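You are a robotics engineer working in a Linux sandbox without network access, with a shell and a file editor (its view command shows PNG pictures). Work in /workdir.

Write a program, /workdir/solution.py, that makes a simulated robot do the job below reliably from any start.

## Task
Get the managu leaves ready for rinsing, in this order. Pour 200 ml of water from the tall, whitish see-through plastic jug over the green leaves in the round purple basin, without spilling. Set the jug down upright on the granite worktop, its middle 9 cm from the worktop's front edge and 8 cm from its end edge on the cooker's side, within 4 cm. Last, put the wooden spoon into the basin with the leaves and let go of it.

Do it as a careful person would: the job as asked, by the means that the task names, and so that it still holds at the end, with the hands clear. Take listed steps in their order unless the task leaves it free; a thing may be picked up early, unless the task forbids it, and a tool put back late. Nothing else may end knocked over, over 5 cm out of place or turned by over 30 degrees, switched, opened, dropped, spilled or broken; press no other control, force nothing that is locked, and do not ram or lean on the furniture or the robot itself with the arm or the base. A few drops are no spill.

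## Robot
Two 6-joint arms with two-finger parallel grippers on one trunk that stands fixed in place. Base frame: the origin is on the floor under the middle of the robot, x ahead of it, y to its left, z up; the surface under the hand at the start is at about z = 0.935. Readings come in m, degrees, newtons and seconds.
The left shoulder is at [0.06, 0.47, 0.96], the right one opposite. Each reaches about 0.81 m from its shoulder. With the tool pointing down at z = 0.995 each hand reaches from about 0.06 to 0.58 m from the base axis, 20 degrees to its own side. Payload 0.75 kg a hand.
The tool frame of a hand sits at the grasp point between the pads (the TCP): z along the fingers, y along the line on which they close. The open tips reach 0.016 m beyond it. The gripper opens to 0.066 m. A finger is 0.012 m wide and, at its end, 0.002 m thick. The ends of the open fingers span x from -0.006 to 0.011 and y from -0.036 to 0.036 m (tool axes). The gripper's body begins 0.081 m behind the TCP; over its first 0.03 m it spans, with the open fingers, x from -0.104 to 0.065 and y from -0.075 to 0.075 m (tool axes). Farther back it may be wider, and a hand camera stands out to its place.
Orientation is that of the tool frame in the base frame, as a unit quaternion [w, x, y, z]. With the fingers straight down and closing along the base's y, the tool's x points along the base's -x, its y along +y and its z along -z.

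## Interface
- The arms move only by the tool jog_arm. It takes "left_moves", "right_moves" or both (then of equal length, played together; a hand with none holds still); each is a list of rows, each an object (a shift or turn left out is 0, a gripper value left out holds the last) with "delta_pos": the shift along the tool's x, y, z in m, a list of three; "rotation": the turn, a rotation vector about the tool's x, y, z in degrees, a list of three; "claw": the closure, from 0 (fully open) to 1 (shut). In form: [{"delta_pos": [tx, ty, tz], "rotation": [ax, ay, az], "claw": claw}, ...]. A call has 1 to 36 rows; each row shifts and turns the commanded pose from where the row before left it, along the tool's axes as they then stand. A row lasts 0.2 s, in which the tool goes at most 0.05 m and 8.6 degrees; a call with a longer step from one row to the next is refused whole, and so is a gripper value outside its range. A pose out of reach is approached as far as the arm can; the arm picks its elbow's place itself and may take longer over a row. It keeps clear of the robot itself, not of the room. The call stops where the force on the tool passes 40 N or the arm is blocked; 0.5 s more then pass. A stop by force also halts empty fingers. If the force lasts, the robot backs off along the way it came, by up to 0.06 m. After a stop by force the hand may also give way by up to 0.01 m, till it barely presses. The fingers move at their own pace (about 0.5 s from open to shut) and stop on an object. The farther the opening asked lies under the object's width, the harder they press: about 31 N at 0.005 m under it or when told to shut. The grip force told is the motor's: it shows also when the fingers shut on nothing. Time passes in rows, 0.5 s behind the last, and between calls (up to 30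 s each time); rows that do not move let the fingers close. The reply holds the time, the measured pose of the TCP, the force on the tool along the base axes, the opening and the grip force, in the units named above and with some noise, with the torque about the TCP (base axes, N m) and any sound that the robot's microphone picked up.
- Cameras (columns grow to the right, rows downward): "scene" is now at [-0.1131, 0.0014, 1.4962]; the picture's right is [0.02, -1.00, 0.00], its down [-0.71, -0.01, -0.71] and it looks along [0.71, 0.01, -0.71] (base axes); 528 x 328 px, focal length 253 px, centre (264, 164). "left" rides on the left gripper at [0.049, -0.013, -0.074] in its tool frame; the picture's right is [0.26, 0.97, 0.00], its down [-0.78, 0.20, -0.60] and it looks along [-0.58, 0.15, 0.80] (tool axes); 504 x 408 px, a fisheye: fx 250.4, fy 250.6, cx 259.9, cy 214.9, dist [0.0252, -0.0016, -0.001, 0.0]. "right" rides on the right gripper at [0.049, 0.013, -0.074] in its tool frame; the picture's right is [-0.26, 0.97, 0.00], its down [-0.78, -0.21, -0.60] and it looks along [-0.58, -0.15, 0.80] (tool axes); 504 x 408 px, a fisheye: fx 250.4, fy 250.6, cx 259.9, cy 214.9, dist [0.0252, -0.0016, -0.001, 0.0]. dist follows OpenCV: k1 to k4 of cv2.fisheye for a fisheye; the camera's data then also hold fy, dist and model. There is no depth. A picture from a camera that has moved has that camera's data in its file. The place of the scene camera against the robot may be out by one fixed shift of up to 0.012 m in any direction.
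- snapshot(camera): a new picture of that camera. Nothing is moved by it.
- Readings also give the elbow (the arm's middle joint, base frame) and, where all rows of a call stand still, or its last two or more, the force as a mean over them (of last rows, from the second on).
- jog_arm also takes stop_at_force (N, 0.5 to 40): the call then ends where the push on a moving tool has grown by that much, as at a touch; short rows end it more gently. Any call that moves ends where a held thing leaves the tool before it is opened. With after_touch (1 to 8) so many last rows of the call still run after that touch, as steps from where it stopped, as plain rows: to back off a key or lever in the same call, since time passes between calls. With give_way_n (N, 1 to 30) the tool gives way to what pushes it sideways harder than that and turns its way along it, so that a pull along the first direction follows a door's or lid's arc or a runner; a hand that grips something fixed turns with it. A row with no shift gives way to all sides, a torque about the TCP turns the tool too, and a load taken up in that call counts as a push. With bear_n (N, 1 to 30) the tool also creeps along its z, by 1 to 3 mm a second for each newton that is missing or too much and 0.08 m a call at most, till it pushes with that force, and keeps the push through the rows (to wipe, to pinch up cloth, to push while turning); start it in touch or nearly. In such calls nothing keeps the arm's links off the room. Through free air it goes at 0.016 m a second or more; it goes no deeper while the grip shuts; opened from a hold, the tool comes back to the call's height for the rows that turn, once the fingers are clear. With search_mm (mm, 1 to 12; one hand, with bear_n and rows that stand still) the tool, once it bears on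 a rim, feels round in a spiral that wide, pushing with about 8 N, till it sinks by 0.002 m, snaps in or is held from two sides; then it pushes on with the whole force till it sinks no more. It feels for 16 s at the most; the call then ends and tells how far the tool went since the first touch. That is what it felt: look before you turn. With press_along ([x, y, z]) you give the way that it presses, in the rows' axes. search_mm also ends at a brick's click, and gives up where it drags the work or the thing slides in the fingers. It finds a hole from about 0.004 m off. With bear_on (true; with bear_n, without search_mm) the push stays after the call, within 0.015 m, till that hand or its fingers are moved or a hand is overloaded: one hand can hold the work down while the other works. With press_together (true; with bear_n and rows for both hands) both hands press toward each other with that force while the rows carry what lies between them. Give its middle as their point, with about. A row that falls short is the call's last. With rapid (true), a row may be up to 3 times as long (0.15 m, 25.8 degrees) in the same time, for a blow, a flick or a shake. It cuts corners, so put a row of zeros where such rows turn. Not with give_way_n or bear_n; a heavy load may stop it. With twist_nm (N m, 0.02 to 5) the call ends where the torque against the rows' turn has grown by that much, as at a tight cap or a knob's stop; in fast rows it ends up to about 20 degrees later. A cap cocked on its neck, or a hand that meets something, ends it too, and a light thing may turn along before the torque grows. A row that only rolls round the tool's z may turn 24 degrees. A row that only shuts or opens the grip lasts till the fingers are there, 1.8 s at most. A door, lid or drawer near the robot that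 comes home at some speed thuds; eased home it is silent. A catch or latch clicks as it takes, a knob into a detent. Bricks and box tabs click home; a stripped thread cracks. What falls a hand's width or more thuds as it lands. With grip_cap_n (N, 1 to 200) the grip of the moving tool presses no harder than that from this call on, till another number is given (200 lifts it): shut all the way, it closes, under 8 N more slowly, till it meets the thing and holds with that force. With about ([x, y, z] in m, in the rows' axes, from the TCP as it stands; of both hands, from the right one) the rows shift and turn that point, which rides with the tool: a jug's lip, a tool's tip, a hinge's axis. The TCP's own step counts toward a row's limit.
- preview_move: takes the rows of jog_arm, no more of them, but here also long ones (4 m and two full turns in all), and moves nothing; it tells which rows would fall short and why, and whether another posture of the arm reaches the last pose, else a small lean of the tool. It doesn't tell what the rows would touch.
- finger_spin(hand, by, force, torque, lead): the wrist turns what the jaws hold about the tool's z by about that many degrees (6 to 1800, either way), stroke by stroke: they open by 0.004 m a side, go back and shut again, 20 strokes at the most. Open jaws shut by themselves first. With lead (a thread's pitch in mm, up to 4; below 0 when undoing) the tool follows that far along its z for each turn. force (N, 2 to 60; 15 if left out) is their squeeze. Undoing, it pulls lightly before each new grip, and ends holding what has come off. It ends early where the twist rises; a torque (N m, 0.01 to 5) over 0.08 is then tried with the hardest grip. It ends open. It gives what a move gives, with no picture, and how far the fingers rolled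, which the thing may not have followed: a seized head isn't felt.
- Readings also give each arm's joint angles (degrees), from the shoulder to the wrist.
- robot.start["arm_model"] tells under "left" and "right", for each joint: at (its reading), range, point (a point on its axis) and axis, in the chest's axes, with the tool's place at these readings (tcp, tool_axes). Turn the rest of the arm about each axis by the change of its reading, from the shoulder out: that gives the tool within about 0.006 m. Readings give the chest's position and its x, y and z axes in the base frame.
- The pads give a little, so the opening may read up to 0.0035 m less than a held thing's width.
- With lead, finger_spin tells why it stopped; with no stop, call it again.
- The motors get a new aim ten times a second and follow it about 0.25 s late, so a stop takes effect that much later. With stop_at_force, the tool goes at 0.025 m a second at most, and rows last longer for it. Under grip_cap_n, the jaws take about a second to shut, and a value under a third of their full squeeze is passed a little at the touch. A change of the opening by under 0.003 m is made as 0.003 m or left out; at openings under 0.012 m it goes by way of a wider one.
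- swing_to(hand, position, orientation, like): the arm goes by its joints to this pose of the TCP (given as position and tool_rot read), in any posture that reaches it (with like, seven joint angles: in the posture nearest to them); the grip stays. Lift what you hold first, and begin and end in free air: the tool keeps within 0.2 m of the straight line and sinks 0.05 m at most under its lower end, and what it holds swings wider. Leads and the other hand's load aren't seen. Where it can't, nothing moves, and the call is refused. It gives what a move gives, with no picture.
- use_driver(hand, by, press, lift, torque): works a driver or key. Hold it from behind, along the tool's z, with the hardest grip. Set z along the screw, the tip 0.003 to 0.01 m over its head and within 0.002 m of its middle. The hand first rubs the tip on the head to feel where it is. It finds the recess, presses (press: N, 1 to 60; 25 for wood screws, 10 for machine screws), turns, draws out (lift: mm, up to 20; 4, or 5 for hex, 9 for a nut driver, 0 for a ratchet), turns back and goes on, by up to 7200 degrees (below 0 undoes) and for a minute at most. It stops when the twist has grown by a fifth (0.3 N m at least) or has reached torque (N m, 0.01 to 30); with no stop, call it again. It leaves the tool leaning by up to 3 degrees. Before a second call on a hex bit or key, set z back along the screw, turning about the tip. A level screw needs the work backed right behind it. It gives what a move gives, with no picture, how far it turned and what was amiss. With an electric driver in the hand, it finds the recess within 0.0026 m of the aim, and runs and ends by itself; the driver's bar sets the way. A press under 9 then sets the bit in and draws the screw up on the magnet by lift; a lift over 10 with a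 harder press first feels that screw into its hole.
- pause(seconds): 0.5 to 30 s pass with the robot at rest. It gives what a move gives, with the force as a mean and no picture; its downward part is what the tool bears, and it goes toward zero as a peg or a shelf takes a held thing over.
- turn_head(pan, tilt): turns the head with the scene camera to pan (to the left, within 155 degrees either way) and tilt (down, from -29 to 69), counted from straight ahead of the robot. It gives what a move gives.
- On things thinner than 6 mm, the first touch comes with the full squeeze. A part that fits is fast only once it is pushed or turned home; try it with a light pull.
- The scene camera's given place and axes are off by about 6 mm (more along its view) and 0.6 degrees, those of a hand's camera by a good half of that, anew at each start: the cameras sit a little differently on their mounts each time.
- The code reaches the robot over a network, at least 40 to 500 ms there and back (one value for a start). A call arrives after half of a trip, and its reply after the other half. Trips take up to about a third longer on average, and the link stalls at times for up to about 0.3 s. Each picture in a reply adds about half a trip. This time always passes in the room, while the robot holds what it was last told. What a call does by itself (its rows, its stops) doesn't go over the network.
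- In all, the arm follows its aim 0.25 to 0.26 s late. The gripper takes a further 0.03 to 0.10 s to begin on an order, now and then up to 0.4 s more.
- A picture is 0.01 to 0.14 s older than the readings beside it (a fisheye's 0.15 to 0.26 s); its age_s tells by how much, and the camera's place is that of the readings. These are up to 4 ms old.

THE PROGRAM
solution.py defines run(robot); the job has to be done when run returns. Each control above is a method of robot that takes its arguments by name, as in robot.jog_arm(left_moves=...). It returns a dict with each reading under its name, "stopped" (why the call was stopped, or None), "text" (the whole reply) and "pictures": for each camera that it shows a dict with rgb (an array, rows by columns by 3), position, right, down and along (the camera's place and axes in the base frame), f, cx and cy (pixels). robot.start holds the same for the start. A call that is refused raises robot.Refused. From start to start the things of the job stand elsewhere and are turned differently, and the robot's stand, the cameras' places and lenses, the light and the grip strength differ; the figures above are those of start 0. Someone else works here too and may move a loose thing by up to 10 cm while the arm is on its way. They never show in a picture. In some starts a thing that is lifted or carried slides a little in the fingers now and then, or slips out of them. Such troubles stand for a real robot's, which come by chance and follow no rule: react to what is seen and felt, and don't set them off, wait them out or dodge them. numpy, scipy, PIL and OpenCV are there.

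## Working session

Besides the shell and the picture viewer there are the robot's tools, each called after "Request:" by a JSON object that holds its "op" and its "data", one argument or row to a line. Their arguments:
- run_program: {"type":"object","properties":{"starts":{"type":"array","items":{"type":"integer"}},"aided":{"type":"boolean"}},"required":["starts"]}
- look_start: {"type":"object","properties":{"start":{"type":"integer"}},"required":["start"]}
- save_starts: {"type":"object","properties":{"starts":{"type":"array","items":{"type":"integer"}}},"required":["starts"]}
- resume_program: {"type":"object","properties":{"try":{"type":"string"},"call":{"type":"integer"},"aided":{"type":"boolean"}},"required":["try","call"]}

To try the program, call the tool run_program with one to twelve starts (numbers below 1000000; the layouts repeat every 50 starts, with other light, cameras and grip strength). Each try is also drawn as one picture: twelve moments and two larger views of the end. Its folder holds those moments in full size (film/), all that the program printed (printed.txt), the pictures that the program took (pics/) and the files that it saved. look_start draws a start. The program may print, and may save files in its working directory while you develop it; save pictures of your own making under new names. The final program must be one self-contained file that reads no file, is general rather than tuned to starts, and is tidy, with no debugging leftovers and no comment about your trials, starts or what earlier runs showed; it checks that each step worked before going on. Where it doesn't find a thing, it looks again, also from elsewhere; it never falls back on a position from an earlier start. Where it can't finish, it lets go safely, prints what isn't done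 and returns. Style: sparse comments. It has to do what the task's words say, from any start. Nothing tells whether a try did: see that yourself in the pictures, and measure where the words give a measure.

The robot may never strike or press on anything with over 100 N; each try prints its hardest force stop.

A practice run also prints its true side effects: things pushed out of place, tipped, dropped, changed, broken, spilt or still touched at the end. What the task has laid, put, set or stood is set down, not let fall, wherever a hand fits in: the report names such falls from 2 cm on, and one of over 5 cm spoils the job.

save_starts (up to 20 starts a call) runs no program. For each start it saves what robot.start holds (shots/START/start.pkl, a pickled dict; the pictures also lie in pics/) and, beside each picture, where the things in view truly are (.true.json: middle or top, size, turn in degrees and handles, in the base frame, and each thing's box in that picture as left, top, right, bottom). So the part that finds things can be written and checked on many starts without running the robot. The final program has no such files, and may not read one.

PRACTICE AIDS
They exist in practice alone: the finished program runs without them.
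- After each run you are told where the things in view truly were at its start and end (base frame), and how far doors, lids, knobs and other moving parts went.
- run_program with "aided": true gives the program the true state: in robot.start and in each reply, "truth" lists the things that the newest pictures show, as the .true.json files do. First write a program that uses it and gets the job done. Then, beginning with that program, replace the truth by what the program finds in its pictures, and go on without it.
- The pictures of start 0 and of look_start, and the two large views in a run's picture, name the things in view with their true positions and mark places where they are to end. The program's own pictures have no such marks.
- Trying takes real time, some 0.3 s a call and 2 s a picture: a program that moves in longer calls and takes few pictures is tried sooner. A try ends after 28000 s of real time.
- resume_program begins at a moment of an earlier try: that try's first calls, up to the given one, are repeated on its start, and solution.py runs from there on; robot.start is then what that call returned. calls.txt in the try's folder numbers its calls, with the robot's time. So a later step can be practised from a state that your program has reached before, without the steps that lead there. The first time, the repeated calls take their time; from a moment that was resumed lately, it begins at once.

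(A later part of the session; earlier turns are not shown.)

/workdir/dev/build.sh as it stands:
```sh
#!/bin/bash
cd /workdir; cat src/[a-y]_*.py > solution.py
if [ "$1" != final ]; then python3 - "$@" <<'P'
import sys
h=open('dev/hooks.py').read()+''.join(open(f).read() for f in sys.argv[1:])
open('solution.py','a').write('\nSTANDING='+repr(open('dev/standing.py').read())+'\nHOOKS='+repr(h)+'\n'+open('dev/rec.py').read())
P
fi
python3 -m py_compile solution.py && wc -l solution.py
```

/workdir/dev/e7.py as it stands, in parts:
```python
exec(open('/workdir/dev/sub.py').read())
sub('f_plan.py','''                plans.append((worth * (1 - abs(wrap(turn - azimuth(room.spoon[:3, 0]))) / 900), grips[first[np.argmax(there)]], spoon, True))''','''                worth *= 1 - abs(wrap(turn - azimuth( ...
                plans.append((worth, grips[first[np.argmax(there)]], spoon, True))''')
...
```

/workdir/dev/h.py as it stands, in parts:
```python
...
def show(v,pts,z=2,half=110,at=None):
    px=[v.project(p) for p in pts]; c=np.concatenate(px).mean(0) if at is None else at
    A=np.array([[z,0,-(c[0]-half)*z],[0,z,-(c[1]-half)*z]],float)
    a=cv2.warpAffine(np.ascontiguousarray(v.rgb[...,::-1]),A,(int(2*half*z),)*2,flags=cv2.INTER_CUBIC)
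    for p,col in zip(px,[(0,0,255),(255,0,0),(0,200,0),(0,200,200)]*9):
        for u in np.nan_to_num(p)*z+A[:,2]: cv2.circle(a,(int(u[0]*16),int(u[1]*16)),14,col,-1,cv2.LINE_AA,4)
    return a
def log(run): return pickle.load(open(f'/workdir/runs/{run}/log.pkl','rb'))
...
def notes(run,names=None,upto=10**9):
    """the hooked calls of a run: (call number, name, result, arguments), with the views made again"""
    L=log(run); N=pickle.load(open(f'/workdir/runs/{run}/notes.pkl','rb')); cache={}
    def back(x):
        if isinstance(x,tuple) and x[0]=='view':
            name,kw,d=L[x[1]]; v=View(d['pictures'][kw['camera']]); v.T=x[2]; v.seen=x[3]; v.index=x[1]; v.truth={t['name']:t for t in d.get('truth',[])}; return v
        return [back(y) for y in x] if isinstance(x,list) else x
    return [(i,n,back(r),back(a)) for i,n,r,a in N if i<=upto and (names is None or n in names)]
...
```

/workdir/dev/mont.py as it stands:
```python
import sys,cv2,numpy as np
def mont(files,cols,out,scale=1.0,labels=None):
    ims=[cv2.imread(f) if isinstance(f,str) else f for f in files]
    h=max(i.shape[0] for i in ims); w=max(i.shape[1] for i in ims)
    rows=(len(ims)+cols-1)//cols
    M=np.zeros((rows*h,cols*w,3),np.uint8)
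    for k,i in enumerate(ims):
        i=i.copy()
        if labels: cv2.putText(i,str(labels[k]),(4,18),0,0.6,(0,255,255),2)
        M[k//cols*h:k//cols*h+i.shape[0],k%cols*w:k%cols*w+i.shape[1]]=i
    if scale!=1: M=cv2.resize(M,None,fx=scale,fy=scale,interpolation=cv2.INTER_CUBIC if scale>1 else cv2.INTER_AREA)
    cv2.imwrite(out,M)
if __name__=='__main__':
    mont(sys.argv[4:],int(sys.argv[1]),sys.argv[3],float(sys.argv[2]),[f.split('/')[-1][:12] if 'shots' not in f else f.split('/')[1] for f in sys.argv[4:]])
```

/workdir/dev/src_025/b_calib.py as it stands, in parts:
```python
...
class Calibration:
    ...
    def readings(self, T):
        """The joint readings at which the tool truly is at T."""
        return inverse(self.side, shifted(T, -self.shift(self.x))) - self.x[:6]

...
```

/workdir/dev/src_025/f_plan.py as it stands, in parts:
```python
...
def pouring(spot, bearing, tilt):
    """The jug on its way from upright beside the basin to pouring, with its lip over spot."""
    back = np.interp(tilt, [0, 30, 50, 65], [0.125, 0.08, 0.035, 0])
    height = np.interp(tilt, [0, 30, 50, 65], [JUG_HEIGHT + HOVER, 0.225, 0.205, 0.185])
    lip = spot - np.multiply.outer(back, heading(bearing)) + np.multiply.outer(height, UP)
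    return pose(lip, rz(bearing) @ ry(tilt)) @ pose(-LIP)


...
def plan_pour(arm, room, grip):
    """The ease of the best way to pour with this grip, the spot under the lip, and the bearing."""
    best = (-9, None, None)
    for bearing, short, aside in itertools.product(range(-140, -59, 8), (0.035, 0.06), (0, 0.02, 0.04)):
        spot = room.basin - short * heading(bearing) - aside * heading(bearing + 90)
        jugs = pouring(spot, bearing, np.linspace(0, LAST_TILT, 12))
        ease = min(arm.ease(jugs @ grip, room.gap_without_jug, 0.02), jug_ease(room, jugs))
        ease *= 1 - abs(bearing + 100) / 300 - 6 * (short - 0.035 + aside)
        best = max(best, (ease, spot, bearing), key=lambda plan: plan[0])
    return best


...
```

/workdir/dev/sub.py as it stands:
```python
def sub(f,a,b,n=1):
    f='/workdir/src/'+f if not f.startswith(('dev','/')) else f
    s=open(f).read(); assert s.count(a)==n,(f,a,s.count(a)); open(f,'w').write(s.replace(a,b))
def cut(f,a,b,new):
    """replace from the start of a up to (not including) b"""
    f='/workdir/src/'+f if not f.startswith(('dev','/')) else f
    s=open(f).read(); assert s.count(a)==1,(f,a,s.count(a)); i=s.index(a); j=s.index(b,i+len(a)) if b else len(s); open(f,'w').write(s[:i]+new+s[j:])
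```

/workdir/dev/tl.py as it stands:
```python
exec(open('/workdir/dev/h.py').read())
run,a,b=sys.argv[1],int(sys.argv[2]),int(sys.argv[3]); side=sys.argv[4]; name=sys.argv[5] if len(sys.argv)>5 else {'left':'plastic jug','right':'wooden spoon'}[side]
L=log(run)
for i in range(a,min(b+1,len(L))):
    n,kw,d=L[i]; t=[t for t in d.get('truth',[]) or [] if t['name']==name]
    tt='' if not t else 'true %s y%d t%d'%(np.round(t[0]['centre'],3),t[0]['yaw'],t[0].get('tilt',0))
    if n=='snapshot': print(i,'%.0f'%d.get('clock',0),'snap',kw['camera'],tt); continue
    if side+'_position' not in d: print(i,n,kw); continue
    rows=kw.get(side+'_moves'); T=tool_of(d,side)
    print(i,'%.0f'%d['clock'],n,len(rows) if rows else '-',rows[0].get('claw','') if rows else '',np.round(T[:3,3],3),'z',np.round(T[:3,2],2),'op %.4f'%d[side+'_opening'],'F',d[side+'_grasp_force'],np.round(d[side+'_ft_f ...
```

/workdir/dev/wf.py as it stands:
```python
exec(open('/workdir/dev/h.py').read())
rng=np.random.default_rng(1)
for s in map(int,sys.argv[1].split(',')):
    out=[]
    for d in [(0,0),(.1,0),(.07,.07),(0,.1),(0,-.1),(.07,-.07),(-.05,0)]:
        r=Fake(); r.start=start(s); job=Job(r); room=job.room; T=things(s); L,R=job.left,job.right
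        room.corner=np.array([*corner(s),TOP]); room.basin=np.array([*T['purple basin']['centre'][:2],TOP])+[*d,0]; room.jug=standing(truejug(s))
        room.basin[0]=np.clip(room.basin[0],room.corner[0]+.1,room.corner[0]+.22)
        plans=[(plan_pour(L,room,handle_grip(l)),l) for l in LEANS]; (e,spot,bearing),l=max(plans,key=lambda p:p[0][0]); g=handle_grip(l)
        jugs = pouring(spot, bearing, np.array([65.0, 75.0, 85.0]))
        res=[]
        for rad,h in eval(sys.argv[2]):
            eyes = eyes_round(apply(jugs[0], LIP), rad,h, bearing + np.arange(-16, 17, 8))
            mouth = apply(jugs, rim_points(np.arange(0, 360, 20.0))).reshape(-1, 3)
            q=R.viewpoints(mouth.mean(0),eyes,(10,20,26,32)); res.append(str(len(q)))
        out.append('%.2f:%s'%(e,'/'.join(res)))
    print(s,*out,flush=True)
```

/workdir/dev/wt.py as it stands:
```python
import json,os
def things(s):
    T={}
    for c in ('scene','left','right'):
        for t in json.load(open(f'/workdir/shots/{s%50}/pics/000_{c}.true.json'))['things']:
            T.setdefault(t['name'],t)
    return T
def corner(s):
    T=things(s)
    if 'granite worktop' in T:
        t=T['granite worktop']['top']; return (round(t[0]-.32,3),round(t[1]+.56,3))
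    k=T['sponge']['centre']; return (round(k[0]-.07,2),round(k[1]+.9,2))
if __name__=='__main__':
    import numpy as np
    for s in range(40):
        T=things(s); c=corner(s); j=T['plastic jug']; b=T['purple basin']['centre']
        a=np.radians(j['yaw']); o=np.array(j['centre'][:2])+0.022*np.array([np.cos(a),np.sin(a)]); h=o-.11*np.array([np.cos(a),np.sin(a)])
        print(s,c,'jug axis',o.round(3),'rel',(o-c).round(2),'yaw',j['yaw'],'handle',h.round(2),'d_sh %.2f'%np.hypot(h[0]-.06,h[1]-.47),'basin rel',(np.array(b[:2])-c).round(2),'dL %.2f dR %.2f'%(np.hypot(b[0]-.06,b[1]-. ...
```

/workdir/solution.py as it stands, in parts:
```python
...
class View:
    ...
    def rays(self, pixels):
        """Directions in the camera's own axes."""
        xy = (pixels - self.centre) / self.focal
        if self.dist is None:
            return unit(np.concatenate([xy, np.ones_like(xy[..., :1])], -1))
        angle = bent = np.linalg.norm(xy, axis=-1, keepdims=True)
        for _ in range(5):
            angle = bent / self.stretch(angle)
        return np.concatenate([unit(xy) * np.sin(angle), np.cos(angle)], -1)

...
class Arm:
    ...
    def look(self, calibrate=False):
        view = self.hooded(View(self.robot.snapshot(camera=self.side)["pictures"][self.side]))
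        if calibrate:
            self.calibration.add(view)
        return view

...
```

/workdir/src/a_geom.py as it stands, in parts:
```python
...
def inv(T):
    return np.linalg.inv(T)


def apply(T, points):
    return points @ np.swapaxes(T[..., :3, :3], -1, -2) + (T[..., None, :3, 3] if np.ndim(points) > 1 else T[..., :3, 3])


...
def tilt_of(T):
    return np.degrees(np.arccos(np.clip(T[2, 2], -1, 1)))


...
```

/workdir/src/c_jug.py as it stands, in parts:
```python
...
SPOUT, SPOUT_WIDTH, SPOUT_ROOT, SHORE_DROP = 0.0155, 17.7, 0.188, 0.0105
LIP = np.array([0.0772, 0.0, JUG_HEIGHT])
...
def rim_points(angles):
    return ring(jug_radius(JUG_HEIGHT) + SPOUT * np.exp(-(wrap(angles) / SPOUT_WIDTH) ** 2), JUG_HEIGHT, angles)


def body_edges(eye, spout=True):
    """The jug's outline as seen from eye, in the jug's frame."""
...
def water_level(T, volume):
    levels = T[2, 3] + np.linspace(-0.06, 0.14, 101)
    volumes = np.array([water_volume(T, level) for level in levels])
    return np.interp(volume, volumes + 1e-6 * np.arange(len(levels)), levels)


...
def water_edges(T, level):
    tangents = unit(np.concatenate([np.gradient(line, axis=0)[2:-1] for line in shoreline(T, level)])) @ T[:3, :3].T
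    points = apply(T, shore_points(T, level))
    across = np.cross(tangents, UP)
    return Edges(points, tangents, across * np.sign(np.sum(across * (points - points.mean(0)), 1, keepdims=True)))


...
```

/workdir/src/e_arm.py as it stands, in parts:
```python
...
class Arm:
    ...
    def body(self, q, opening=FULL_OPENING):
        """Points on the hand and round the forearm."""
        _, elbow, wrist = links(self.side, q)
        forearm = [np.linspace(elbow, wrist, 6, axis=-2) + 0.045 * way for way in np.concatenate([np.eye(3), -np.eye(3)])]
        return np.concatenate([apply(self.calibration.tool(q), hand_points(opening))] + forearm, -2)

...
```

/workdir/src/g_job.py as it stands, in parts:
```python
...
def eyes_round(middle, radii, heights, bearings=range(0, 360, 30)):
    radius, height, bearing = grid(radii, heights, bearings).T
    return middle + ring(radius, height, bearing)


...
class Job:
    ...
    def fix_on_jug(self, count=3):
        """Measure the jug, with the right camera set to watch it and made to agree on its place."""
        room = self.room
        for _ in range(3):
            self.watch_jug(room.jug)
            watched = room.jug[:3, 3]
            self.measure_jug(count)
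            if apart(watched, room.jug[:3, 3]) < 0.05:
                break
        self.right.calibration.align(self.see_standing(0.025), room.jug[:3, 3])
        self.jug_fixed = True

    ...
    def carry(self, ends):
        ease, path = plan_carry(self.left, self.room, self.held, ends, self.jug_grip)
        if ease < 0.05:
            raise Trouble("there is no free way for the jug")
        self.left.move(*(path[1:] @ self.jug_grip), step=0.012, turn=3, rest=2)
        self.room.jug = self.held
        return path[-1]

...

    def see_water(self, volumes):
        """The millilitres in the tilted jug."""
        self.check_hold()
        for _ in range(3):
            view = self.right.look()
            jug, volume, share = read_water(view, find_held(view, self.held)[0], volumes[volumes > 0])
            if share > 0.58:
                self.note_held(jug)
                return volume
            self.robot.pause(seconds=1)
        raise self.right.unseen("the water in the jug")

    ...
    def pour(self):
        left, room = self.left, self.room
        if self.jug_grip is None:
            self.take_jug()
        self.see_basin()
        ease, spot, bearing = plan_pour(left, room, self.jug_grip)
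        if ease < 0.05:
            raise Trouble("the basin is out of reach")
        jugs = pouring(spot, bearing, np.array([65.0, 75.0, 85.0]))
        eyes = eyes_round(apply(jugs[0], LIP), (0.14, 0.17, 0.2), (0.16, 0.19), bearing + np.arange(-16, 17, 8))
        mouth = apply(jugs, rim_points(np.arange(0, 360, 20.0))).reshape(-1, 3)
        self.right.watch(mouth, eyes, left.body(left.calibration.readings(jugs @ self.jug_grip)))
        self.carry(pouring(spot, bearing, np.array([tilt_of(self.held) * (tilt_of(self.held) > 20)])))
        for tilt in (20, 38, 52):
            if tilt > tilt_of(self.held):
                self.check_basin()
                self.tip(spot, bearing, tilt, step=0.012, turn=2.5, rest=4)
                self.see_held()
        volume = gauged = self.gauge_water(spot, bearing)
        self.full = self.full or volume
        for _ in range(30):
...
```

```bash
cd /workdir; cat > /tmp/e.py <<'P'
exec(open('dev/sub.py').read())
sub('f_plan.py','''    for bearing, short, aside in itertools.product(range(-140, -59, 8), (0.035, 0.06), (0, 0.02, 0.04)):
''','''    offsets = [(0.035, 0), (0.035, 0.02), (0.035, 0.04), (0.06, 0), (0.06, 0.02), (0.06, 0.04), (0.085, 0), (0.075, 0.035), (0.055, 0.06)]
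    for bearing, (short, aside) in itertools.product(range(-156, -43, 8), offsets):
''')
cut('g_job.py','''        jugs = pouring(spot, bearing, np.array([65.0, 75.0, 85.0]))''','''        self.carry(pouring(''','''        self.watch_mouth(pouring(spot, bearing, np.array([65.0, 75.0, 85.0])), bearing)
''')
sub('g_job.py','''    def see_water(self, volumes):''','''    def watch_mouth(self, jugs, bearing):
        """Bring the right camera to where it will look into the jug at these poses, from near if it can."""
        def watch(radii, heights):
            eyes = eyes_round(apply(jugs[0], LIP), radii, heights, bearing + np.arange(-16, 17, 8))
            self.right.watch(mouth, eyes, self.left.body(self.left.calibration.readings(jugs @ self.jug_grip)))

        mouth = apply(jugs, rim_points(np.arange(0, 360, 20.0))).reshape(-1, 3)
        try:
            watch((0.14, 0.17, 0.2), (0.16, 0.19))
        except Trouble:
            watch((0.23, 0.26, 0.3), (0.18, 0.21))

    def see_water(self, volumes):''')
P
python3 /tmp/e.py; python3 dev/wf.py 30,7,20,14,22,27 "[((.14,.17,.2),(.16,.19)),((.23,.26,.3),(.18,.21))]"
```

```text
30 0.61:1147/1417 0.16:953/1206 0.73:518/719 0.97:508/735 -0.06:1773/1885 -1.08:1400/1670 0.85:1244/1489
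7 0.85:1247/1494 0.21:967/1220 0.85:596/807 0.97:835/1078 -0.05:1960/2012 -0.06:1519/1658 0.88:1574/1729
20 0.85:414/643 0.10:234/756 0.77:1/34 0.95:45/184 0.13:1201/1511 -0.05:757/1282 0.85:489/703
14 0.97:1950/1998 0.69:1170/1437 1.00:1260/1548 1.00:1638/1834 0.10:2034/1827 0.04:1991/2009 0.97:1983/1992
22 0.95:197/451 0.95:99/298 0.92:1/48 0.89:0/14 0.97:720/918 0.95:254/401 0.95:393/711
27 0.88:1649/1788 0.85:1198/1464 0.97:855/1100 0.97:1038/1298 0.10:2009/1997 0.10:1920/1998 1.00:1807/1885
```

```bash
cd /workdir; dev/build.sh; df -h /workdir | tail -1
```

```text
1917 solution.py
/dev/vda        252G  6.0G   76G   8% /
```

Request:
{"op": "run_program", "data": {
  "starts": [31,52,22,19,24,39],
  "aided": true
}}

```text
start 31: the program ran to its end; ended at 332 s after 156 calls; force stops 0; side effects: none; picture: runs/028_start31/film.png
truly, at the start (base frame, m): plastic jug middle [0.397, 0.253, 1.041], turned -93.0 degrees; purple basin middle [0.462, -0.058, 0.993], turned 163.0 degrees; wooden spoon middle [0.5, -0.3, 0.943], turned 180.0 degrees; enamel mug middle [0.45, -0.45, 0.975], turned -140.0 degrees; sponge middle [0.41, -0.57, 0.951]; enamel mug middle [0.58, -0.43, 0.975], turned -60.0 degrees; cereal bowl middle [0.46, -0.71, 0.969], turned -180.0 degrees; kettle switch middle [0.633, -0.697, 0.973], turned to 0.0 degrees (shut 0.0, open 14.0)
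truly, at the end (base frame, m): plastic jug middle [0.425, 0.257, 1.041], turned -92.0 degrees; purple basin middle [0.462, -0.058, 0.993], turned 163.0 degrees; wooden spoon middle [0.487, -0.079, 1.02], turned 144.0 degrees; enamel mug middle [0.45, -0.45, 0.975], turned -140.0 degrees; sponge middle [0.41, -0.57, 0.951]; enamel mug middle [0.58, -0.43, 0.975], turned -60.0 degrees; cereal bowl middle [0.46, -0.71, 0.969], turned -180.0 degrees; kettle switch middle [0.633, -0.697, 0.973], turned to 0.0 degrees (shut 0.0, open 14.0)
truly, parts that move: kettle switch turns from 0 (shut) to 14 (open) degrees: 0 at the start, 0 to 0 on the way, 0 at the end; top counter drawer slides from 0 (shut) to 400 (open) mm: 0 at the start, 0 to 0 on the way, 0 at the end; kettle lid turns from 0 (shut) to 82 (open) degrees: -0 at the start, -0 to -0 on the way, -0 at the end
[24 51] find_jug (0.3963 0.2358 0.9395 y-93.6 t0.2) need0 true(0.396 0.236 0.935 y-93 t0) water 323
[27 58] look_round corner [0.338 0.334] L [-0.  1.  2.] R [-0. -0.  1.  1.]
[92 174] read_water low share 0.62 V 126
[97 186] tip_back full 326 poured 207 65.2:320 67.8:321 69.6:323 70.4:339 72.6:321 74.1:294 75.2:247 77.3:195 79.3:158 79.7:132 79.6:126 79.9:122 79.9:115
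[118 230] find_jug (0.4237 0.2394 0.9383 y-92.7 t0.1) need0 true(0.424 0.240 0.935 y-92 t0) water 132
[132 265] plan_spoon r (a0.03 l10 r0 f0) None
[153 330] lay_spoon b144 roll -15
[156 331] wood_in_basin 31.8 cm2
Done: about 207 ml poured, the jug at its place, the spoon in the basin.
[156 331] end cpu 53.453

start 52: the program ran to its end; ended at 513 s after 252 calls; force stops 0; side effects: none; picture: runs/028_start52/film.png
truly, at the start (base frame, m): plastic jug middle [0.389, 0.277, 1.041], turned -11.0 degrees; purple basin middle [0.424, -0.047, 0.993], turned -82.0 degrees; wooden spoon middle [0.45, -0.25, 0.943], turned 180.0 degrees; sponge middle [0.36, -0.52, 0.951]; enamel mug middle [0.4, -0.4, 0.975], turned -140.0 degrees; cereal bowl middle [0.41, -0.66, 0.969], turned -180.0 degrees; enamel mug middle [0.53, -0.38, 0.975], turned -60.0 degrees; kettle switch middle [0.583, -0.647, 0.973], turned to 0.0 degrees (shut 0.0, open 14.0); kettle lid middle [0.681, -0.595, 1.15], turned to -0.0 degrees (shut 0.0, open 82.0); kettle middle [0.68, -0.623, 1.049], turned -90.0 degrees
truly, at the end (base frame, m): plastic jug middle [0.388, 0.31, 1.041], turned -121.0 degrees; purple basin middle [0.424, -0.047, 0.993], turned -82.0 degrees; wooden spoon middle [0.461, -0.072, 1.024], turned 145.0 degrees; sponge middle [0.36, -0.52, 0.951]; enamel mug middle [0.4, -0.4, 0.975], turned -140.0 degrees; cereal bowl middle [0.41, -0.66, 0.969], turned -180.0 degrees; enamel mug middle [0.53, -0.38, 0.975], turned -60.0 degrees; kettle switch middle [0.583, -0.647, 0.973], turned to 0.0 degrees (shut 0.0, open 14.0); kettle lid middle [0.681, -0.595, 1.15], turned to -0.0 degrees (shut 0.0, open 82.0); kettle middle [0.68, -0.623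, 1.049], turned -90.0 degrees
truly, parts that move: kettle switch turns from 0 (shut) to 14 (open) degrees: 0 at the start, 0 to 0 on the way, 0 at the end; kettle lid turns from 0 (shut) to 82 (open) degrees: -0 at the start, -0 to -0 on the way, -0 at the end; top counter drawer slides from 0 (shut) to 400 (open) mm: 0 at the start, 0 to 0 on the way, 0 at the end
[24 47] find_jug (0.4110 0.2731 0.9377 y-9.5 t0.3) need0 true(0.405 0.274 0.935 y-11 t0) water 327
[25 47] see_standing align [-17.  -3.]
[27 54] look_round corner [0.304 0.384] L [-4. -0.  2.] R [-1.  2. -0.  3.]
[29 54] plan_turn 0.91 (0.4110 0.2731 0.9600 y-49.5 t0.0)
[59 103] find_jug (0.4178 0.2762 0.9385 y-57.1 t0.2) need0 true(0.413 0.278 0.935 y-58 t0) water 329
[128 215] tip_back full 321 poured 199 65.2:321 68.9:322 70.0:317 70.0:322 73.0:322 74.2:293 75.7:243 77.1:209 79.0:156 80.5:122 80.3:121
[149 255] find_jug (0.3824 0.2940 0.9388 y-119.9 t0.1) need0 true(0.379 0.296 0.935 y-121 t0) water 141
[163 291] plan_spoon r (a0.03 l-50 r-9 f1) (0.4040 -0.2798 0.9410 y180.0 t0.0)
[186 350] lay_spoon b180 roll 0
[201 376] find_spoon (0.3944 -0.2778 0.9410 y-179.8 t0.0) off [-8. -1. -2.] tilt 0
[201 376] plan_spoon r (a-0.03 l0 r0 f0) None
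Setback: the spoon is not where it was.
[225 441] plan_spoon r (a-0.03 l0 r0 f0) None
[249 512] lay_spoon b144 roll -15
[252 512] wood_in_basin 51.0 cm2
Done: about 199 ml poured, the jug at its place, the spoon in the basin.
[252 512] end cpu 118.016

start 22: the program ran to its end; ended at 543 s after 254 calls; force stops 0; side effects: none; picture: runs/028_start22/film.png
truly, at the start (base frame, m): plastic jug middle [0.477, 0.356, 1.041], turned -108.0 degrees; purple basin middle [0.474, 0.097, 0.993], turned -180.0 degrees; granite worktop top [0.61, -0.13, 0.935], turned -180.0 degrees; wooden spoon middle [0.464, -0.195, 0.943], turned 175.0 degrees; sponge middle [0.36, -0.47, 0.951]; enamel mug middle [0.4, -0.35, 0.975], turned -140.0 degrees; cereal bowl middle [0.41, -0.61, 0.969], turned -180.0 degrees; enamel mug middle [0.53, -0.33, 0.975], turned -60.0 degrees; kettle switch middle [0.583, -0.597, 0.973], turned to 0.0 degrees (shut 0.0, open 14.0); kettle lid middle [0.681, -0.545, 1.15], turned to -0.0 degrees (shut 0.0, open 82.0); kettle middle [0.68, -0.573, 1.049], turned -90.0 degrees; kettle base middle [0.68, -0.542, 0.946], turned -90.0 degrees
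truly, at the end (base frame, m): plastic jug middle [0.377, 0.359, 1.041], turned -69.0 degrees; purple basin middle [0.474, 0.097, 0.993], turned -180.0 degrees; granite worktop top [0.61, -0.13, 0.935], turned -180.0 degrees; wooden spoon middle [0.444, 0.078, 1.023], turned 37.0 degrees; sponge middle [0.36, -0.47, 0.951]; enamel mug middle [0.4, -0.35, 0.975], turned -140.0 degrees; cereal bowl middle [0.41, -0.61, 0.969], turned -180.0 degrees; enamel mug middle [0.53, -0.33, 0.975], turned -60.0 degrees; kettle switch middle [0.583, -0.597, 0.973], turned to 0.0 degrees (shut 0.0, open 14.0); kettle lid middle [0.681, -0.545, 1.15], turned to -0.0 degrees (shut 0.0, open 82.0); kettle middle [0.68, -0.573, 1.049], turned -90.0 degrees; kettle base middle [0.68, -0.542, 0.946], turned -90.0 degrees
truly, parts that move: kettle switch turns from 0 (shut) to 14 (open) degrees: 0 at the start, 0 to 0 on the way, 0 at the end; kettle lid turns from 0 (shut) to 82 (open) degrees: -0 at the start, -0 to -0 on the way, -0 at the end; top counter drawer slides from 0 (shut) to 400 (open) mm: 0 at the start, 0 to 0 on the way, 0 at the end
[24 49] find_jug (0.4646 0.3408 0.9410 y-109.2 t0.5) need0 true(0.472 0.340 0.935 y-108 t0) water 342
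[25 49] see_standing align [15. -6.]
[29 60] look_round corner [0.286 0.438] L [ 2.  1. -2.] R [ 1. -2.  2. -1.]
[54 95] plan_carry 1.00 top 0.05 roll 9
[100 178] read_water low share 0.61 V 109
[101 178] read_water low share 0.61 V 105
[102 184] tip_back full 317 poured 210 62.7:308 67.2:327 69.7:314 70.5:319 73.2:301 74.7:273 75.8:238 77.6:190 79.4:142 79.5:143 80.3:125 80.6:120 80.5:109 80.5:105
[122 221] find_jug (0.3784 0.3440 0.9397 y-70.6 t0.2) need0 true(0.383 0.344 0.935 y-69 t0) water None
[136 255] plan_spoon r (a0.01 l0 r0 f1) (0.4260 -0.1604 0.9410 y-30.0 t0.0)
[155 317] lay_spoon b-30 roll 0
[170 343] plan_spoon r (a-0.11 l40 r0 f0) None
Setback: the spoon is not where it was.
[194 399] plan_spoon r (a0.03 l0 r14 f1) (0.4260 -0.1485 0.9410 y-30.0 t0.0)
[215 454] lay_spoon b-30 roll 0
[230 484] plan_spoon r (a-0.11 l40 r0 f1) None
[251 541] lay_spoon b36 roll 0
[254 542] wood_in_basin 42.3 cm2
Done: about 210 ml poured, the jug at its place, the spoon in the basin.
[254 542] end cpu 122.837

start 19: the program ran to its end; ended at 335 s after 174 calls; force stops 0; side effects: none; picture: runs/028_start19/film.png
truly, at the start (base frame, m): plastic jug middle [0.528, 0.22, 1.041], turned 180.0 degrees; purple basin middle [0.492, 0.001, 0.993], turned 5.0 degrees; granite worktop top [0.66, -0.23, 0.935], turned -180.0 degrees; wooden spoon middle [0.486, -0.25, 0.943], turned -24.0 degrees; enamel mug middle [0.45, -0.45, 0.975], turned -140.0 degrees; sponge middle [0.41, -0.57, 0.951]; enamel mug middle [0.58, -0.43, 0.975], turned -60.0 degrees; cereal bowl middle [0.46, -0.71, 0.969], turned -180.0 degrees; kettle switch middle [0.633, -0.697, 0.973], turned to 0.0 degrees (shut 0.0, open 14.0)
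truly, at the end (base frame, m): plastic jug middle [0.431, 0.264, 1.041], turned -70.0 degrees; purple basin middle [0.492, 0.001, 0.993], turned 5.0 degrees; granite worktop top [0.66, -0.23, 0.935], turned -180.0 degrees; wooden spoon middle [0.443, 0.012, 1.024], turned -12.0 degrees; enamel mug middle [0.45, -0.45, 0.975], turned -140.0 degrees; sponge middle [0.41, -0.57, 0.951]; enamel mug middle [0.58, -0.43, 0.975], turned -60.0 degrees; cereal bowl middle [0.46, -0.71, 0.969], turned -180.0 degrees; kettle switch middle [0.633, -0.697, 0.973], turned to 0.0 degrees (shut 0.0, open 14.0)
truly, parts that move: kettle switch turns from 0 (shut) to 14 (open) degrees: 0 at the start, 0 to 0 on the way, 0 at the end; top counter drawer slides from 0 (shut) to 400 (open) mm: 0 at the start, 0 to 0 on the way, 0 at the end; kettle lid turns from 0 (shut) to 82 (open) degrees: -0 at the start, -0 to -0 on the way, -0 at the end
[24 52] find_jug (0.5037 0.2189 0.9383 y179.2 t0.2) need0 true(0.511 0.220 0.935 y180 t0) water 354
[27 59] look_round corner [0.336 0.338] L [ 3. -3.  1.] R [ 1. -1.  1.  2.]
[64 105] plan_carry 1.00 top 0.09 roll 18
[118 210] tip_back full 357 poured 207 64.7:333 67.0:340 69.2:349 69.5:370 70.6:369 70.9:348 71.8:342 73.1:309 75.4:236 77.1:193 77.4:173 78.0:154 78.1:162 78.1:164 78.3:150 78.4:150
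[138 247] find_jug (0.4299 0.2474 0.9382 y-71.8 t0.2) need0 true(0.437 0.248 0.935 y-70 t0) water None
[152 280] plan_spoon r (a-0.03 l10 r0 f0) None
[171 333] lay_spoon b-12 roll 30
[174 334] wood_in_basin 29.9 cm2
Done: about 207 ml poured, the jug at its place, the spoon in the basin.
[174 334] end cpu 45.799

start 24: the program ran to its end; ended at 480 s after 244 calls; force stops 0; side effects: none; picture: runs/028_start24/film.png
truly, at the start (base frame, m): plastic jug middle [0.288, 0.263, 1.041], turned 90.0 degrees; purple basin middle [0.401, -0.013, 0.993], turned -175.0 degrees; granite worktop top [0.56, -0.23, 0.935], turned -180.0 degrees; wooden spoon middle [0.402, -0.28, 0.943], turned 1.0 degrees; enamel mug middle [0.35, -0.45, 0.975], turned -140.0 degrees; sponge middle [0.31, -0.57, 0.951]; enamel mug middle [0.48, -0.43, 0.975], turned -60.0 degrees; cereal bowl middle [0.36, -0.71, 0.969], turned -180.0 degrees; kettle lid middle [0.631, -0.645, 1.15], turned to -0.0 degrees (shut 0.0, open 82.0); kettle middle [0.63, -0.673, 1.049], turned -90.0 degrees; kettle base middle [0.63, -0.642, 0.946], turned -90.0 degrees; small burner cap middle [0.401, 0.738, 0.83], turned 180.0 degrees; top counter drawer middle [0.487, -0.522, 0.765], slid to 0.0 (shut 0.0, open 0.4); front right ring knob middle [0.267, 0.69, 0.767], turned to 0.0 degrees (shut 0.0, open 160.0)
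truly, at the end (base frame, m): plastic jug middle [0.33, 0.268, 1.041], turned -89.0 degrees; purple basin middle [0.401, -0.013, 0.993], turned -175.0 degrees; granite worktop top [0.56, -0.23, 0.935], turned -180.0 degrees; wooden spoon middle [0.363, -0.017, 1.022], turned -1.0 degrees; enamel mug middle [0.35, -0.45, 0.975], turned -140.0 degrees; sponge middle [0.31, -0.57, 0.951]; enamel mug middle [0.48, -0.43, 0.975], turned -60.0 degrees; cereal bowl middle [0.36, -0.71, 0.969], turned -180.0 degrees; kettle lid middle [0.631, -0.645, 1.15], turned to -0.0 degrees (shut 0.0, open 82.0); kettle switch middle [0.533, -0.697, 0.973], turned to 0.0 degrees (shut 0.0, open 14.0); kettle middle [0.63, -0.673, 1.049], turned -90.0 degrees; kettle base middle [0.63, -0.642, 0.946], turned -90.0 degrees; small burner cap middle [0.401, 0.738, 0.83], turned 180.0 degrees; top counter drawer middle [0.487, -0.522, 0.765], slid to 0.0 (shut 0.0, open 0.4); front right ring knob middle [0.267, 0.69, 0.767], turned to 0.0 degrees (shut 0.0, open 160.0)
truly, parts that move: kettle lid turns from 0 (shut) to 82 (open) degrees: -0 at the start, -0 to -0 on the way, -0 at the end; top counter drawer slides from 0 (shut) to 400 (open) mm: 0 at the start, 0 to 0 on the way, 0 at the end; front right ring knob turns from 0 (shut) to 160 (open) degrees: 0 at the start, 0 to 0 on the way, 0 at the end; kettle switch turns from 0 (shut) to 14 (open) degrees: 0 at the start, 0 to 0 on the way, 0 at the end
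[24 46] find_jug (0.2865 0.2830 0.9385 y90.3 t0.3) need0 true(0.288 0.280 0.935 y90 t0) water 354
Setback: the jug at its known place is not seen.
[35 66] find_jug (0.2867 0.2821 0.9380 y90.3 t0.2) need0 true(0.288 0.280 0.935 y90 t0) water 349
[40 76] look_round corner [0.238 0.346] L [ 1.  0. -6.] R [ 0. -1.  3. -2.]
[42 76] plan_turn 0.83 (0.3074 0.2740 0.9600 y160.3 t0.0)
[82 146] find_jug (0.3054 0.2654 0.9374 y160.0 t0.0) need0 true(0.307 0.263 0.935 y161 t0) water 350
[107 174] plan_carry 1.00 top 0.06 roll 6
[121 202] read_water low share 0.44 V 328
[156 261] tip_back full 338 poured 201 65.3:334 68.1:340 69.8:338 70.0:339 71.6:339 73.4:312 74.3:279 76.4:224 78.0:184 78.9:147 78.9:151 79.5:139 79.5:135
[176 302] find_jug (0.3286 0.2520 0.9377 y-89.6 t0.2) need0 true(0.330 0.251 0.935 y-89 t0) water None
[190 334] plan_spoon r (a0.01 l20 r0 f1) None
[204 381] STOPPED stopped in row 5 (right hand): the held thing left the tool; the commanded pose is now the measured one
Setback: the right hand was stopped: stopped in row 5 (right hand): the held thing left the tool; the commanded pose is now the measured one.
[221 415] plan_spoon r (a0.01 l20 r0 f1) None
[241 478] lay_spoon b0 roll 15
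[244 479] wood_in_basin 24.7 cm2
Done: about 201 ml poured, the jug at its place, the spoon in the basin.
[244 479] end cpu 103.255

start 39: the program ran to its end; ended at 550 s after 228 calls; force stops 0; side effects: none; picture: runs/028_start39/film.png
truly, at the start (base frame, m): plastic jug middle [0.542, 0.266, 1.041], turned -109.0 degrees; purple basin middle [0.538, 0.004, 0.993], turned -180.0 degrees; granite worktop top [0.71, -0.18, 0.935], turned -180.0 degrees; wooden spoon middle [0.55, -0.25, 0.943], turned 180.0 degrees; sponge middle [0.46, -0.52, 0.951]; enamel mug middle [0.5, -0.4, 0.975], turned -140.0 degrees; cereal bowl middle [0.51, -0.66, 0.969], turned -180.0 degrees; enamel mug middle [0.63, -0.38, 0.975], turned -60.0 degrees
truly, at the end (base frame, m): plastic jug middle [0.481, 0.307, 1.041], turned -80.0 degrees; purple basin middle [0.538, 0.004, 0.993], turned -180.0 degrees; granite worktop top [0.71, -0.18, 0.935], turned -180.0 degrees; wooden spoon middle [0.493, -0.031, 1.027], turned 36.0 degrees; sponge middle [0.46, -0.52, 0.951]; enamel mug middle [0.5, -0.4, 0.975], turned -140.0 degrees; cereal bowl middle [0.51, -0.66, 0.969], turned -180.0 degrees; enamel mug middle [0.63, -0.38, 0.975], turned -60.0 degrees
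truly, parts that move: top counter drawer slides from 0 (shut) to 400 (open) mm: 0 at the start, 0 to 0 on the way, 0 at the end; kettle lid turns from 0 (shut) to 82 (open) degrees: -0 at the start, -0 to -0 on the way, -0 at the end; kettle switch turns from 0 (shut) to 14 (open) degrees: 0 at the start, 0 to 0 on the way, 0 at the end; wall cupboard light button slides from 0 (shut) to 2 (open) mm: -0 at the start, -0 to -0 on the way, -0 at the end
[24 56] find_jug (0.5352 0.2501 0.9395 y-109.7 t0.3) need0 true(0.537 0.250 0.935 y-109 t0) water 355
[27 63] look_round corner [0.392 0.384] L [-1.  1.  2.] R [-0.  1.  1.  1.]
[29 63] plan_turn 0.76 (0.5352 0.2501 0.9600 y-89.7 t0.0)
[66 138] find_jug (0.5437 0.2568 0.9386 y-84.7 t0.1) need0 true(0.544 0.256 0.935 y-84 t0) water 354
[109 221] read_water low share 0.40 V 338
[134 283] tip_back full 337 poured 203 67.2:335 68.3:336 69.7:339 69.7:335 71.8:346 72.6:327 74.5:282 76.1:219 78.0:175 79.4:130 79.5:137
[154 334] find_jug (0.4841 0.2909 0.9379 y-79.8 t0.0) need0 true(0.484 0.291 0.935 y-80 t0) water None
[168 376] plan_spoon r (a0.01 l0 r0 f1) (0.5320 -0.2485 0.9410 y0.0 t0.0)
[189 449] lay_spoon b0 roll 0
[204 481] plan_spoon r (a-0.05 l40 r0 f0) None
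[225 547] lay_spoon b36 roll 0
[228 548] wood_in_basin 46.5 cm2
Done: about 203 ml poured, the jug at its place, the spoon in the basin.
[228 548] end cpu 80.175
```

```bash
cd /workdir; cat dev/moved.py | head -20; for r in 028_start52 028_start22 028_start24; do echo $r; python3 dev/moved.py $r | grep -v jug | cut -c1-160 | head -14; done
```

```text
exec(open('/workdir/dev/h.py').read())
L=log(sys.argv[1]); last={}
for i,(n,kw,d) in enumerate(L):
    c={}
    for t in d.get('truth',[]) or []:
        if t['name'] in('wooden spoon','plastic jug') or 'centre' not in t: continue
        p=np.array(t['centre']); key=min((k for k in last if k[0]==t['name'] and np.linalg.norm(last[k][0]-p)<(.06 if 'mug' in k[0] else 1)),default=(t['name'],i,len(last)))
        if key in last and (np.linalg.norm(last[key][0]-p)>.0015 or abs(wrap(last[key][1]-t.get('yaw',0)))>1.5): print(i,'(seen %d)'%last[key][2],t['name'],p-last[key][0],t.get('yaw',0)-last[key][1],'at',p[:2])
        last[key]=(p,t.get('yaw',0),i)
028_start52
028_start22
028_start24
```

```bash
cd /workdir; cat > /tmp/a.py <<'P'
exec(open('/workdir/dev/h.py').read())
ims=[]
L=log('028_start24')
for i in (25,26,36,37):
    if L[i][0]=='snapshot' and L[i][1]['camera']=='right': ims.append(L[i][2]['pictures']['right']['rgb'][...,::-1]); print(24,i)
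del L
for run,k in (('028_start24',121),('028_start39',109)):
    for i,n,r,a in notes(run,['read_water'],k+2):
        if i>=k:
            v=a[0]; T=r[0]; e=body_edges(apply(inv(T),v.eye)); lev=water_level(T,r[1])-SHORE_DROP*T[2,2]; print(run,i,r[1:],tilt_of(T))
            ims.append(cv2.resize(show(v,[apply(T,e.points),water_edges(T,lev).points],z=1.7,half=120),(408,408)))
ims=[np.pad(im,((0,0),(0,504-im.shape[1]),(0,0))) for im in ims]; ims+=[0*ims[0]]*(-len(ims)%3)
cv2.imwrite('/tmp/m.png',np.vstack([np.hstack(ims[k:k+3]) for k in range(0,len(ims),3)]))
P
rm /tmp/m.png; python3 /tmp/a.py
```

```text
24 25
24 36
028_start24 121 [np.float64(328.2043256633926), np.float64(0.4444444444444444)] 61.79876546848414
028_start24 123 [np.float64(334.103070052761), np.float64(0.7638888888888888)] 65.26834081277958
028_start39 109 [np.float64(337.8022905193736), np.float64(0.3968253968253968)] 69.98704196452485
028_start39 111 [np.float64(339.4119044773443), np.float64(0.9365079365079365)] 69.68082612392284
```

View /tmp/m.png

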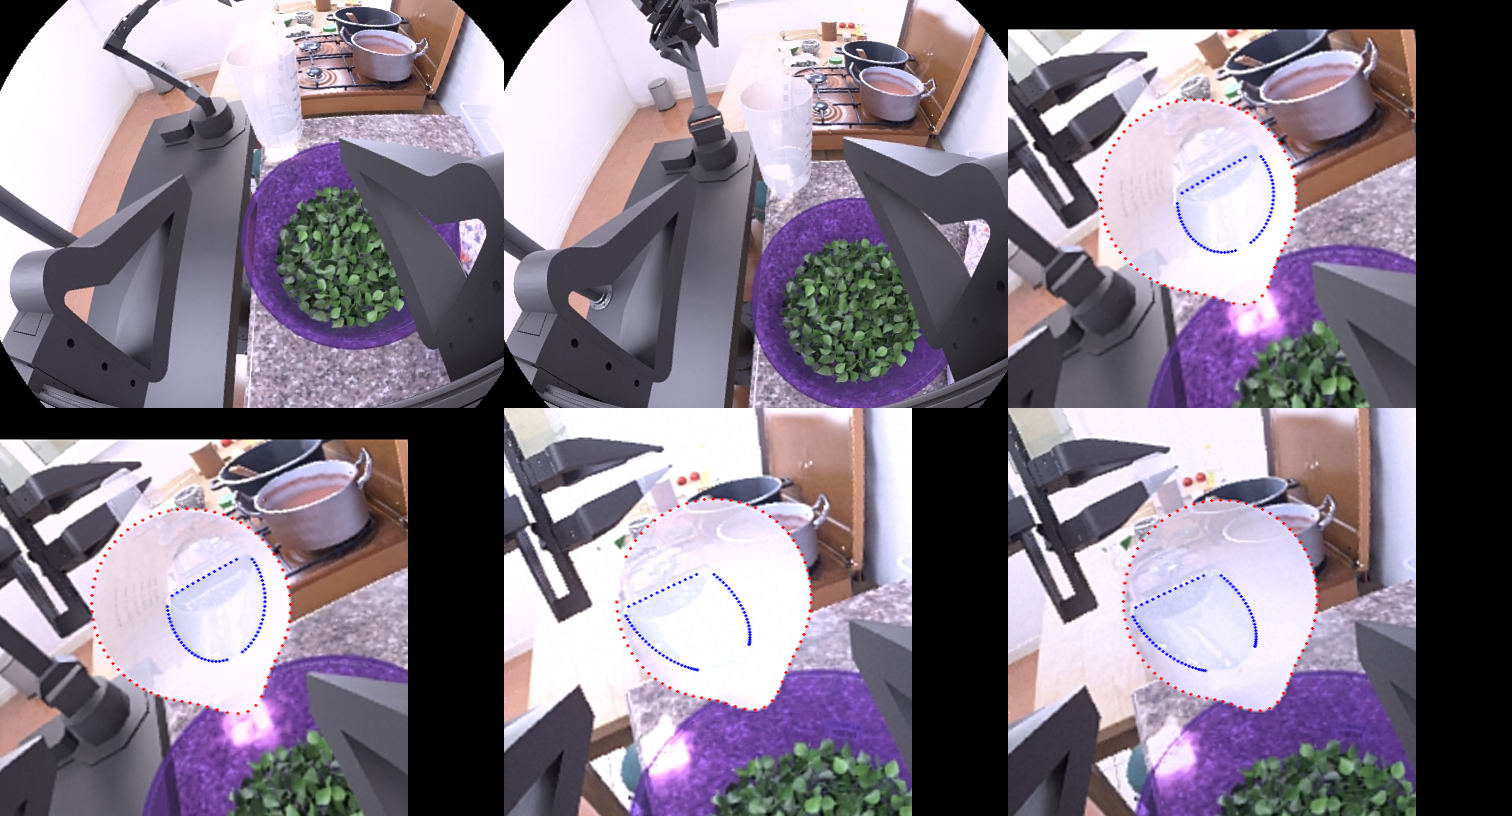

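```bash
cd /workdir; python3 dev/tl.py 028_start52 199 212 right | cut -c1-170; python3 dev/tl.py 028_start22 168 182 right | cut -c1-170
```

```text
199 0 snap right true [ 0.386 -0.279  0.943] y-179 t0
200 376 jog_arm 9  [ 0.321 -0.236  1.163] z [ 0.24 -0.12 -0.96] op 0.0659 F 0.1 [ 8. 12. 10.]   true [ 0.386 -0.279  0.943] y-179 t0
201 0 snap right true [ 0.386 -0.279  0.943] y-179 t0
202 400 jog_arm 3 0.5151515151515151 [ 0.32  -0.237  1.164] z [ 0.24 -0.11 -0.96] op 0.0320 F 0.0 [ 3.  4. -1.]   true [ 0.386 -0.279  0.943] y-179 t0
203 403 jog_arm 12  [ 0.424 -0.282  1.018] z [ 0.03 -0.02 -1.  ] op 0.0320 F 0.1 [3. 2. 8.]   true [ 0.386 -0.279  0.943] y-179 t0
204 405 jog_arm 5  [ 0.422 -0.28   1.   ] z [ 0.01 -0.03 -1.  ] op 0.0320 F 0.1 [3. 1. 6.]   true [ 0.436 -0.287  0.943] y-179 t0
205 406 jog_arm 1  [ 0.422 -0.28   0.998] z [ 0.01 -0.03 -1.  ] op 0.0320 F 0.0 [-6. -3. -1.]   true [ 0.436 -0.287  0.943] y-179 t0
206 406 jog_arm 1  [ 0.421 -0.281  0.999] z [-0.   -0.04 -1.  ] op 0.0320 F 0.0 [-11.  -7.  -6.]   true [ 0.436 -0.287  0.943] y-179 t0
207 0 snap right true [ 0.436 -0.287  0.943] y-179 t0
208 408 jog_arm 3 0.6060606060606061 [ 0.422 -0.281  0.999] z [ 0.   -0.04 -1.  ] op 0.0259 F 0.2 [-8. -5. -4.]   true [ 0.436 -0.287  0.943] y-179 t0
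209 411 jog_arm 9  [ 0.423 -0.28   1.045] z [-0.   -0.05 -1.  ] op 0.0259 F 0.0 [-10.  -6.  -9.]   true [ 0.436 -0.287  0.943] y-179 t0
210 417 jog_arm 29  [ 0.303 -0.472  1.159] z [-0.    0.01 -1.  ] op 0.0259 F 0.1 [13.  0. 10.]   true [ 0.436 -0.287  0.943] y-179 t0
211 418 jog_arm 1  [ 0.3   -0.47   1.159] z [-0.01  0.01 -1.  ] op 0.0259 F 0.1 [12. -1. 11.]   true [ 0.436 -0.287  0.943] y-179 t0
212 0 snap scene true [ 0.436 -0.287  0.943] y-179 t0
168 0 snap right true [ 0.431 -0.171  0.943] y-31 t0
169 343 jog_arm 9  [ 0.262 -0.191  1.171] z [ 0.58  0.28 -0.77] op 0.0660 F 0.0 [ 4. 10.  6.]   true [ 0.431 -0.171  0.943] y-31 t0
170 0 snap right true [ 0.431 -0.171  0.943] y-31 t0
171 352 jog_arm 3 0.5151515151515151 [ 0.261 -0.193  1.17 ] z [ 0.57  0.28 -0.77] op 0.0320 F 0.0 [ 2.  4. -2.]   true [ 0.431 -0.171  0.943] y-31 t0
172 355 jog_arm 11  [ 0.29  -0.093  0.991] z [ 0.52 -0.29 -0.8 ] op 0.0320 F 0.1 [ -3. -15.  -3.]   true [ 0.45  -0.123  0.943] y-26 t11
173 356 jog_arm 2  [ 0.293 -0.092  0.986] z [ 0.52 -0.3  -0.8 ] op 0.0320 F 0.0 [-2. -4.  1.]   true [ 0.45  -0.122  0.943] y-26 t13
174 357 jog_arm 1  [ 0.295 -0.093  0.983] z [ 0.53 -0.3  -0.79] op 0.0320 F 0.1 [-0.  2.  5.]   true [ 0.45  -0.122  0.943] y-26 t13
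175 0 snap right true [ 0.45  -0.122  0.943] y-26 t13
176 359 jog_arm 3 0.6060606060606061 [ 0.296 -0.094  0.982] z [ 0.52 -0.31 -0.79] op 0.0260 F 0.1 [-2. -3.  4.]   true [ 0.45  -0.122  0.943] y-26 t13
177 362 jog_arm 9  [ 0.272 -0.079  1.019] z [ 0.53 -0.31 -0.79] op 0.0260 F 0.0 [ -3. -17.  -4.]   true [ 0.45  -0.122  0.943] y-26 t13
178 366 jog_arm 16  [ 0.306 -0.468  1.153] z [-0.02  0.01 -1.  ] op 0.0260 F 0.1 [11.  0.  6.]   true [ 0.45  -0.122  0.943] y-26 t13
179 366 jog_arm 1  [ 0.3   -0.469  1.157] z [-0.02  0.01 -1.  ] op 0.0260 F 0.1 [ 5.  1. -0.]   true [ 0.45  -0.122  0.943] y-26 t13
180 0 snap scene true [ 0.45  -0.122  0.943] y-26 t13
181 0 snap scene true [ 0.45  -0.122  0.943] y-26 t13
182 0 snap scene true [ 0.45  -0.122  0.943] y-26 t13
```

```bash
cd /workdir; sed -i 's/        for _ in range(3):\n            view = self.right.look()/X/' src/g_job.py; cat > /tmp/e.py <<'P'
exec(open('dev/sub.py').read())
sub('g_job.py','''        for _ in range(3):
            view = self.right.look()
''','''        for _ in range(5):
            view = self.right.look()
''')
P
python3 /tmp/e.py; dev/build.sh final; python3 - <<'P'
import ast,re,collections
s=open('/workdir/solution.py').read(); t=ast.parse(s)
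loads=collections.Counter(n.id for n in ast.walk(t) if isinstance(n,ast.Name) and isinstance(n.ctx,ast.Load))
attrs=collections.Counter(n.attr for n in ast.walk(t) if isinstance(n,ast.Attribute) and isinstance(n.ctx,ast.Load))
for n in ast.walk(t):
    if isinstance(n,(ast.FunctionDef,ast.ClassDef)) and not loads[n.name] and not attrs[n.name] and not n.name.startswith('__'): print('unused def',n.name)
    if isinstance(n,ast.Attribute) and isinstance(n.ctx,ast.Store) and not attrs[n.attr]: print('unused attr',n.attr,n.lineno)
    if isinstance(n,ast.Name) and isinstance(n.ctx,ast.Store) and not loads[n.id] and not attrs[n.id] and n.id!='_': print('unused name',n.id,n.lineno)
    if isinstance(n,ast.FunctionDef):
        used={m.id for m in ast.walk(n) if isinstance(m,ast.Name) and isinstance(m.ctx,ast.Load)}
        for a in n.args.args:
            if a.arg not in used and a.arg!='self': print('unused arg',n.name,a.arg)
        for m in ast.walk(n):
            if isinstance(m,ast.Name) and isinstance(m.ctx,ast.Store) and m.id not in used and m.id!='_': print('unused local',n.name,m.id)
print('long lines',[(i+1,len(l)) for i,l in enumerate(s.splitlines()) if len(l)>130])
print(len(s),'chars')
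P
```

```text
1857 solution.py
unused attr force 948
long lines [(546, 132), (580, 131), (1049, 141), (1173, 138), (1204, 139), (1286, 133), (1596, 134), (1597, 132), (1730, 131)]
88672 chars
```

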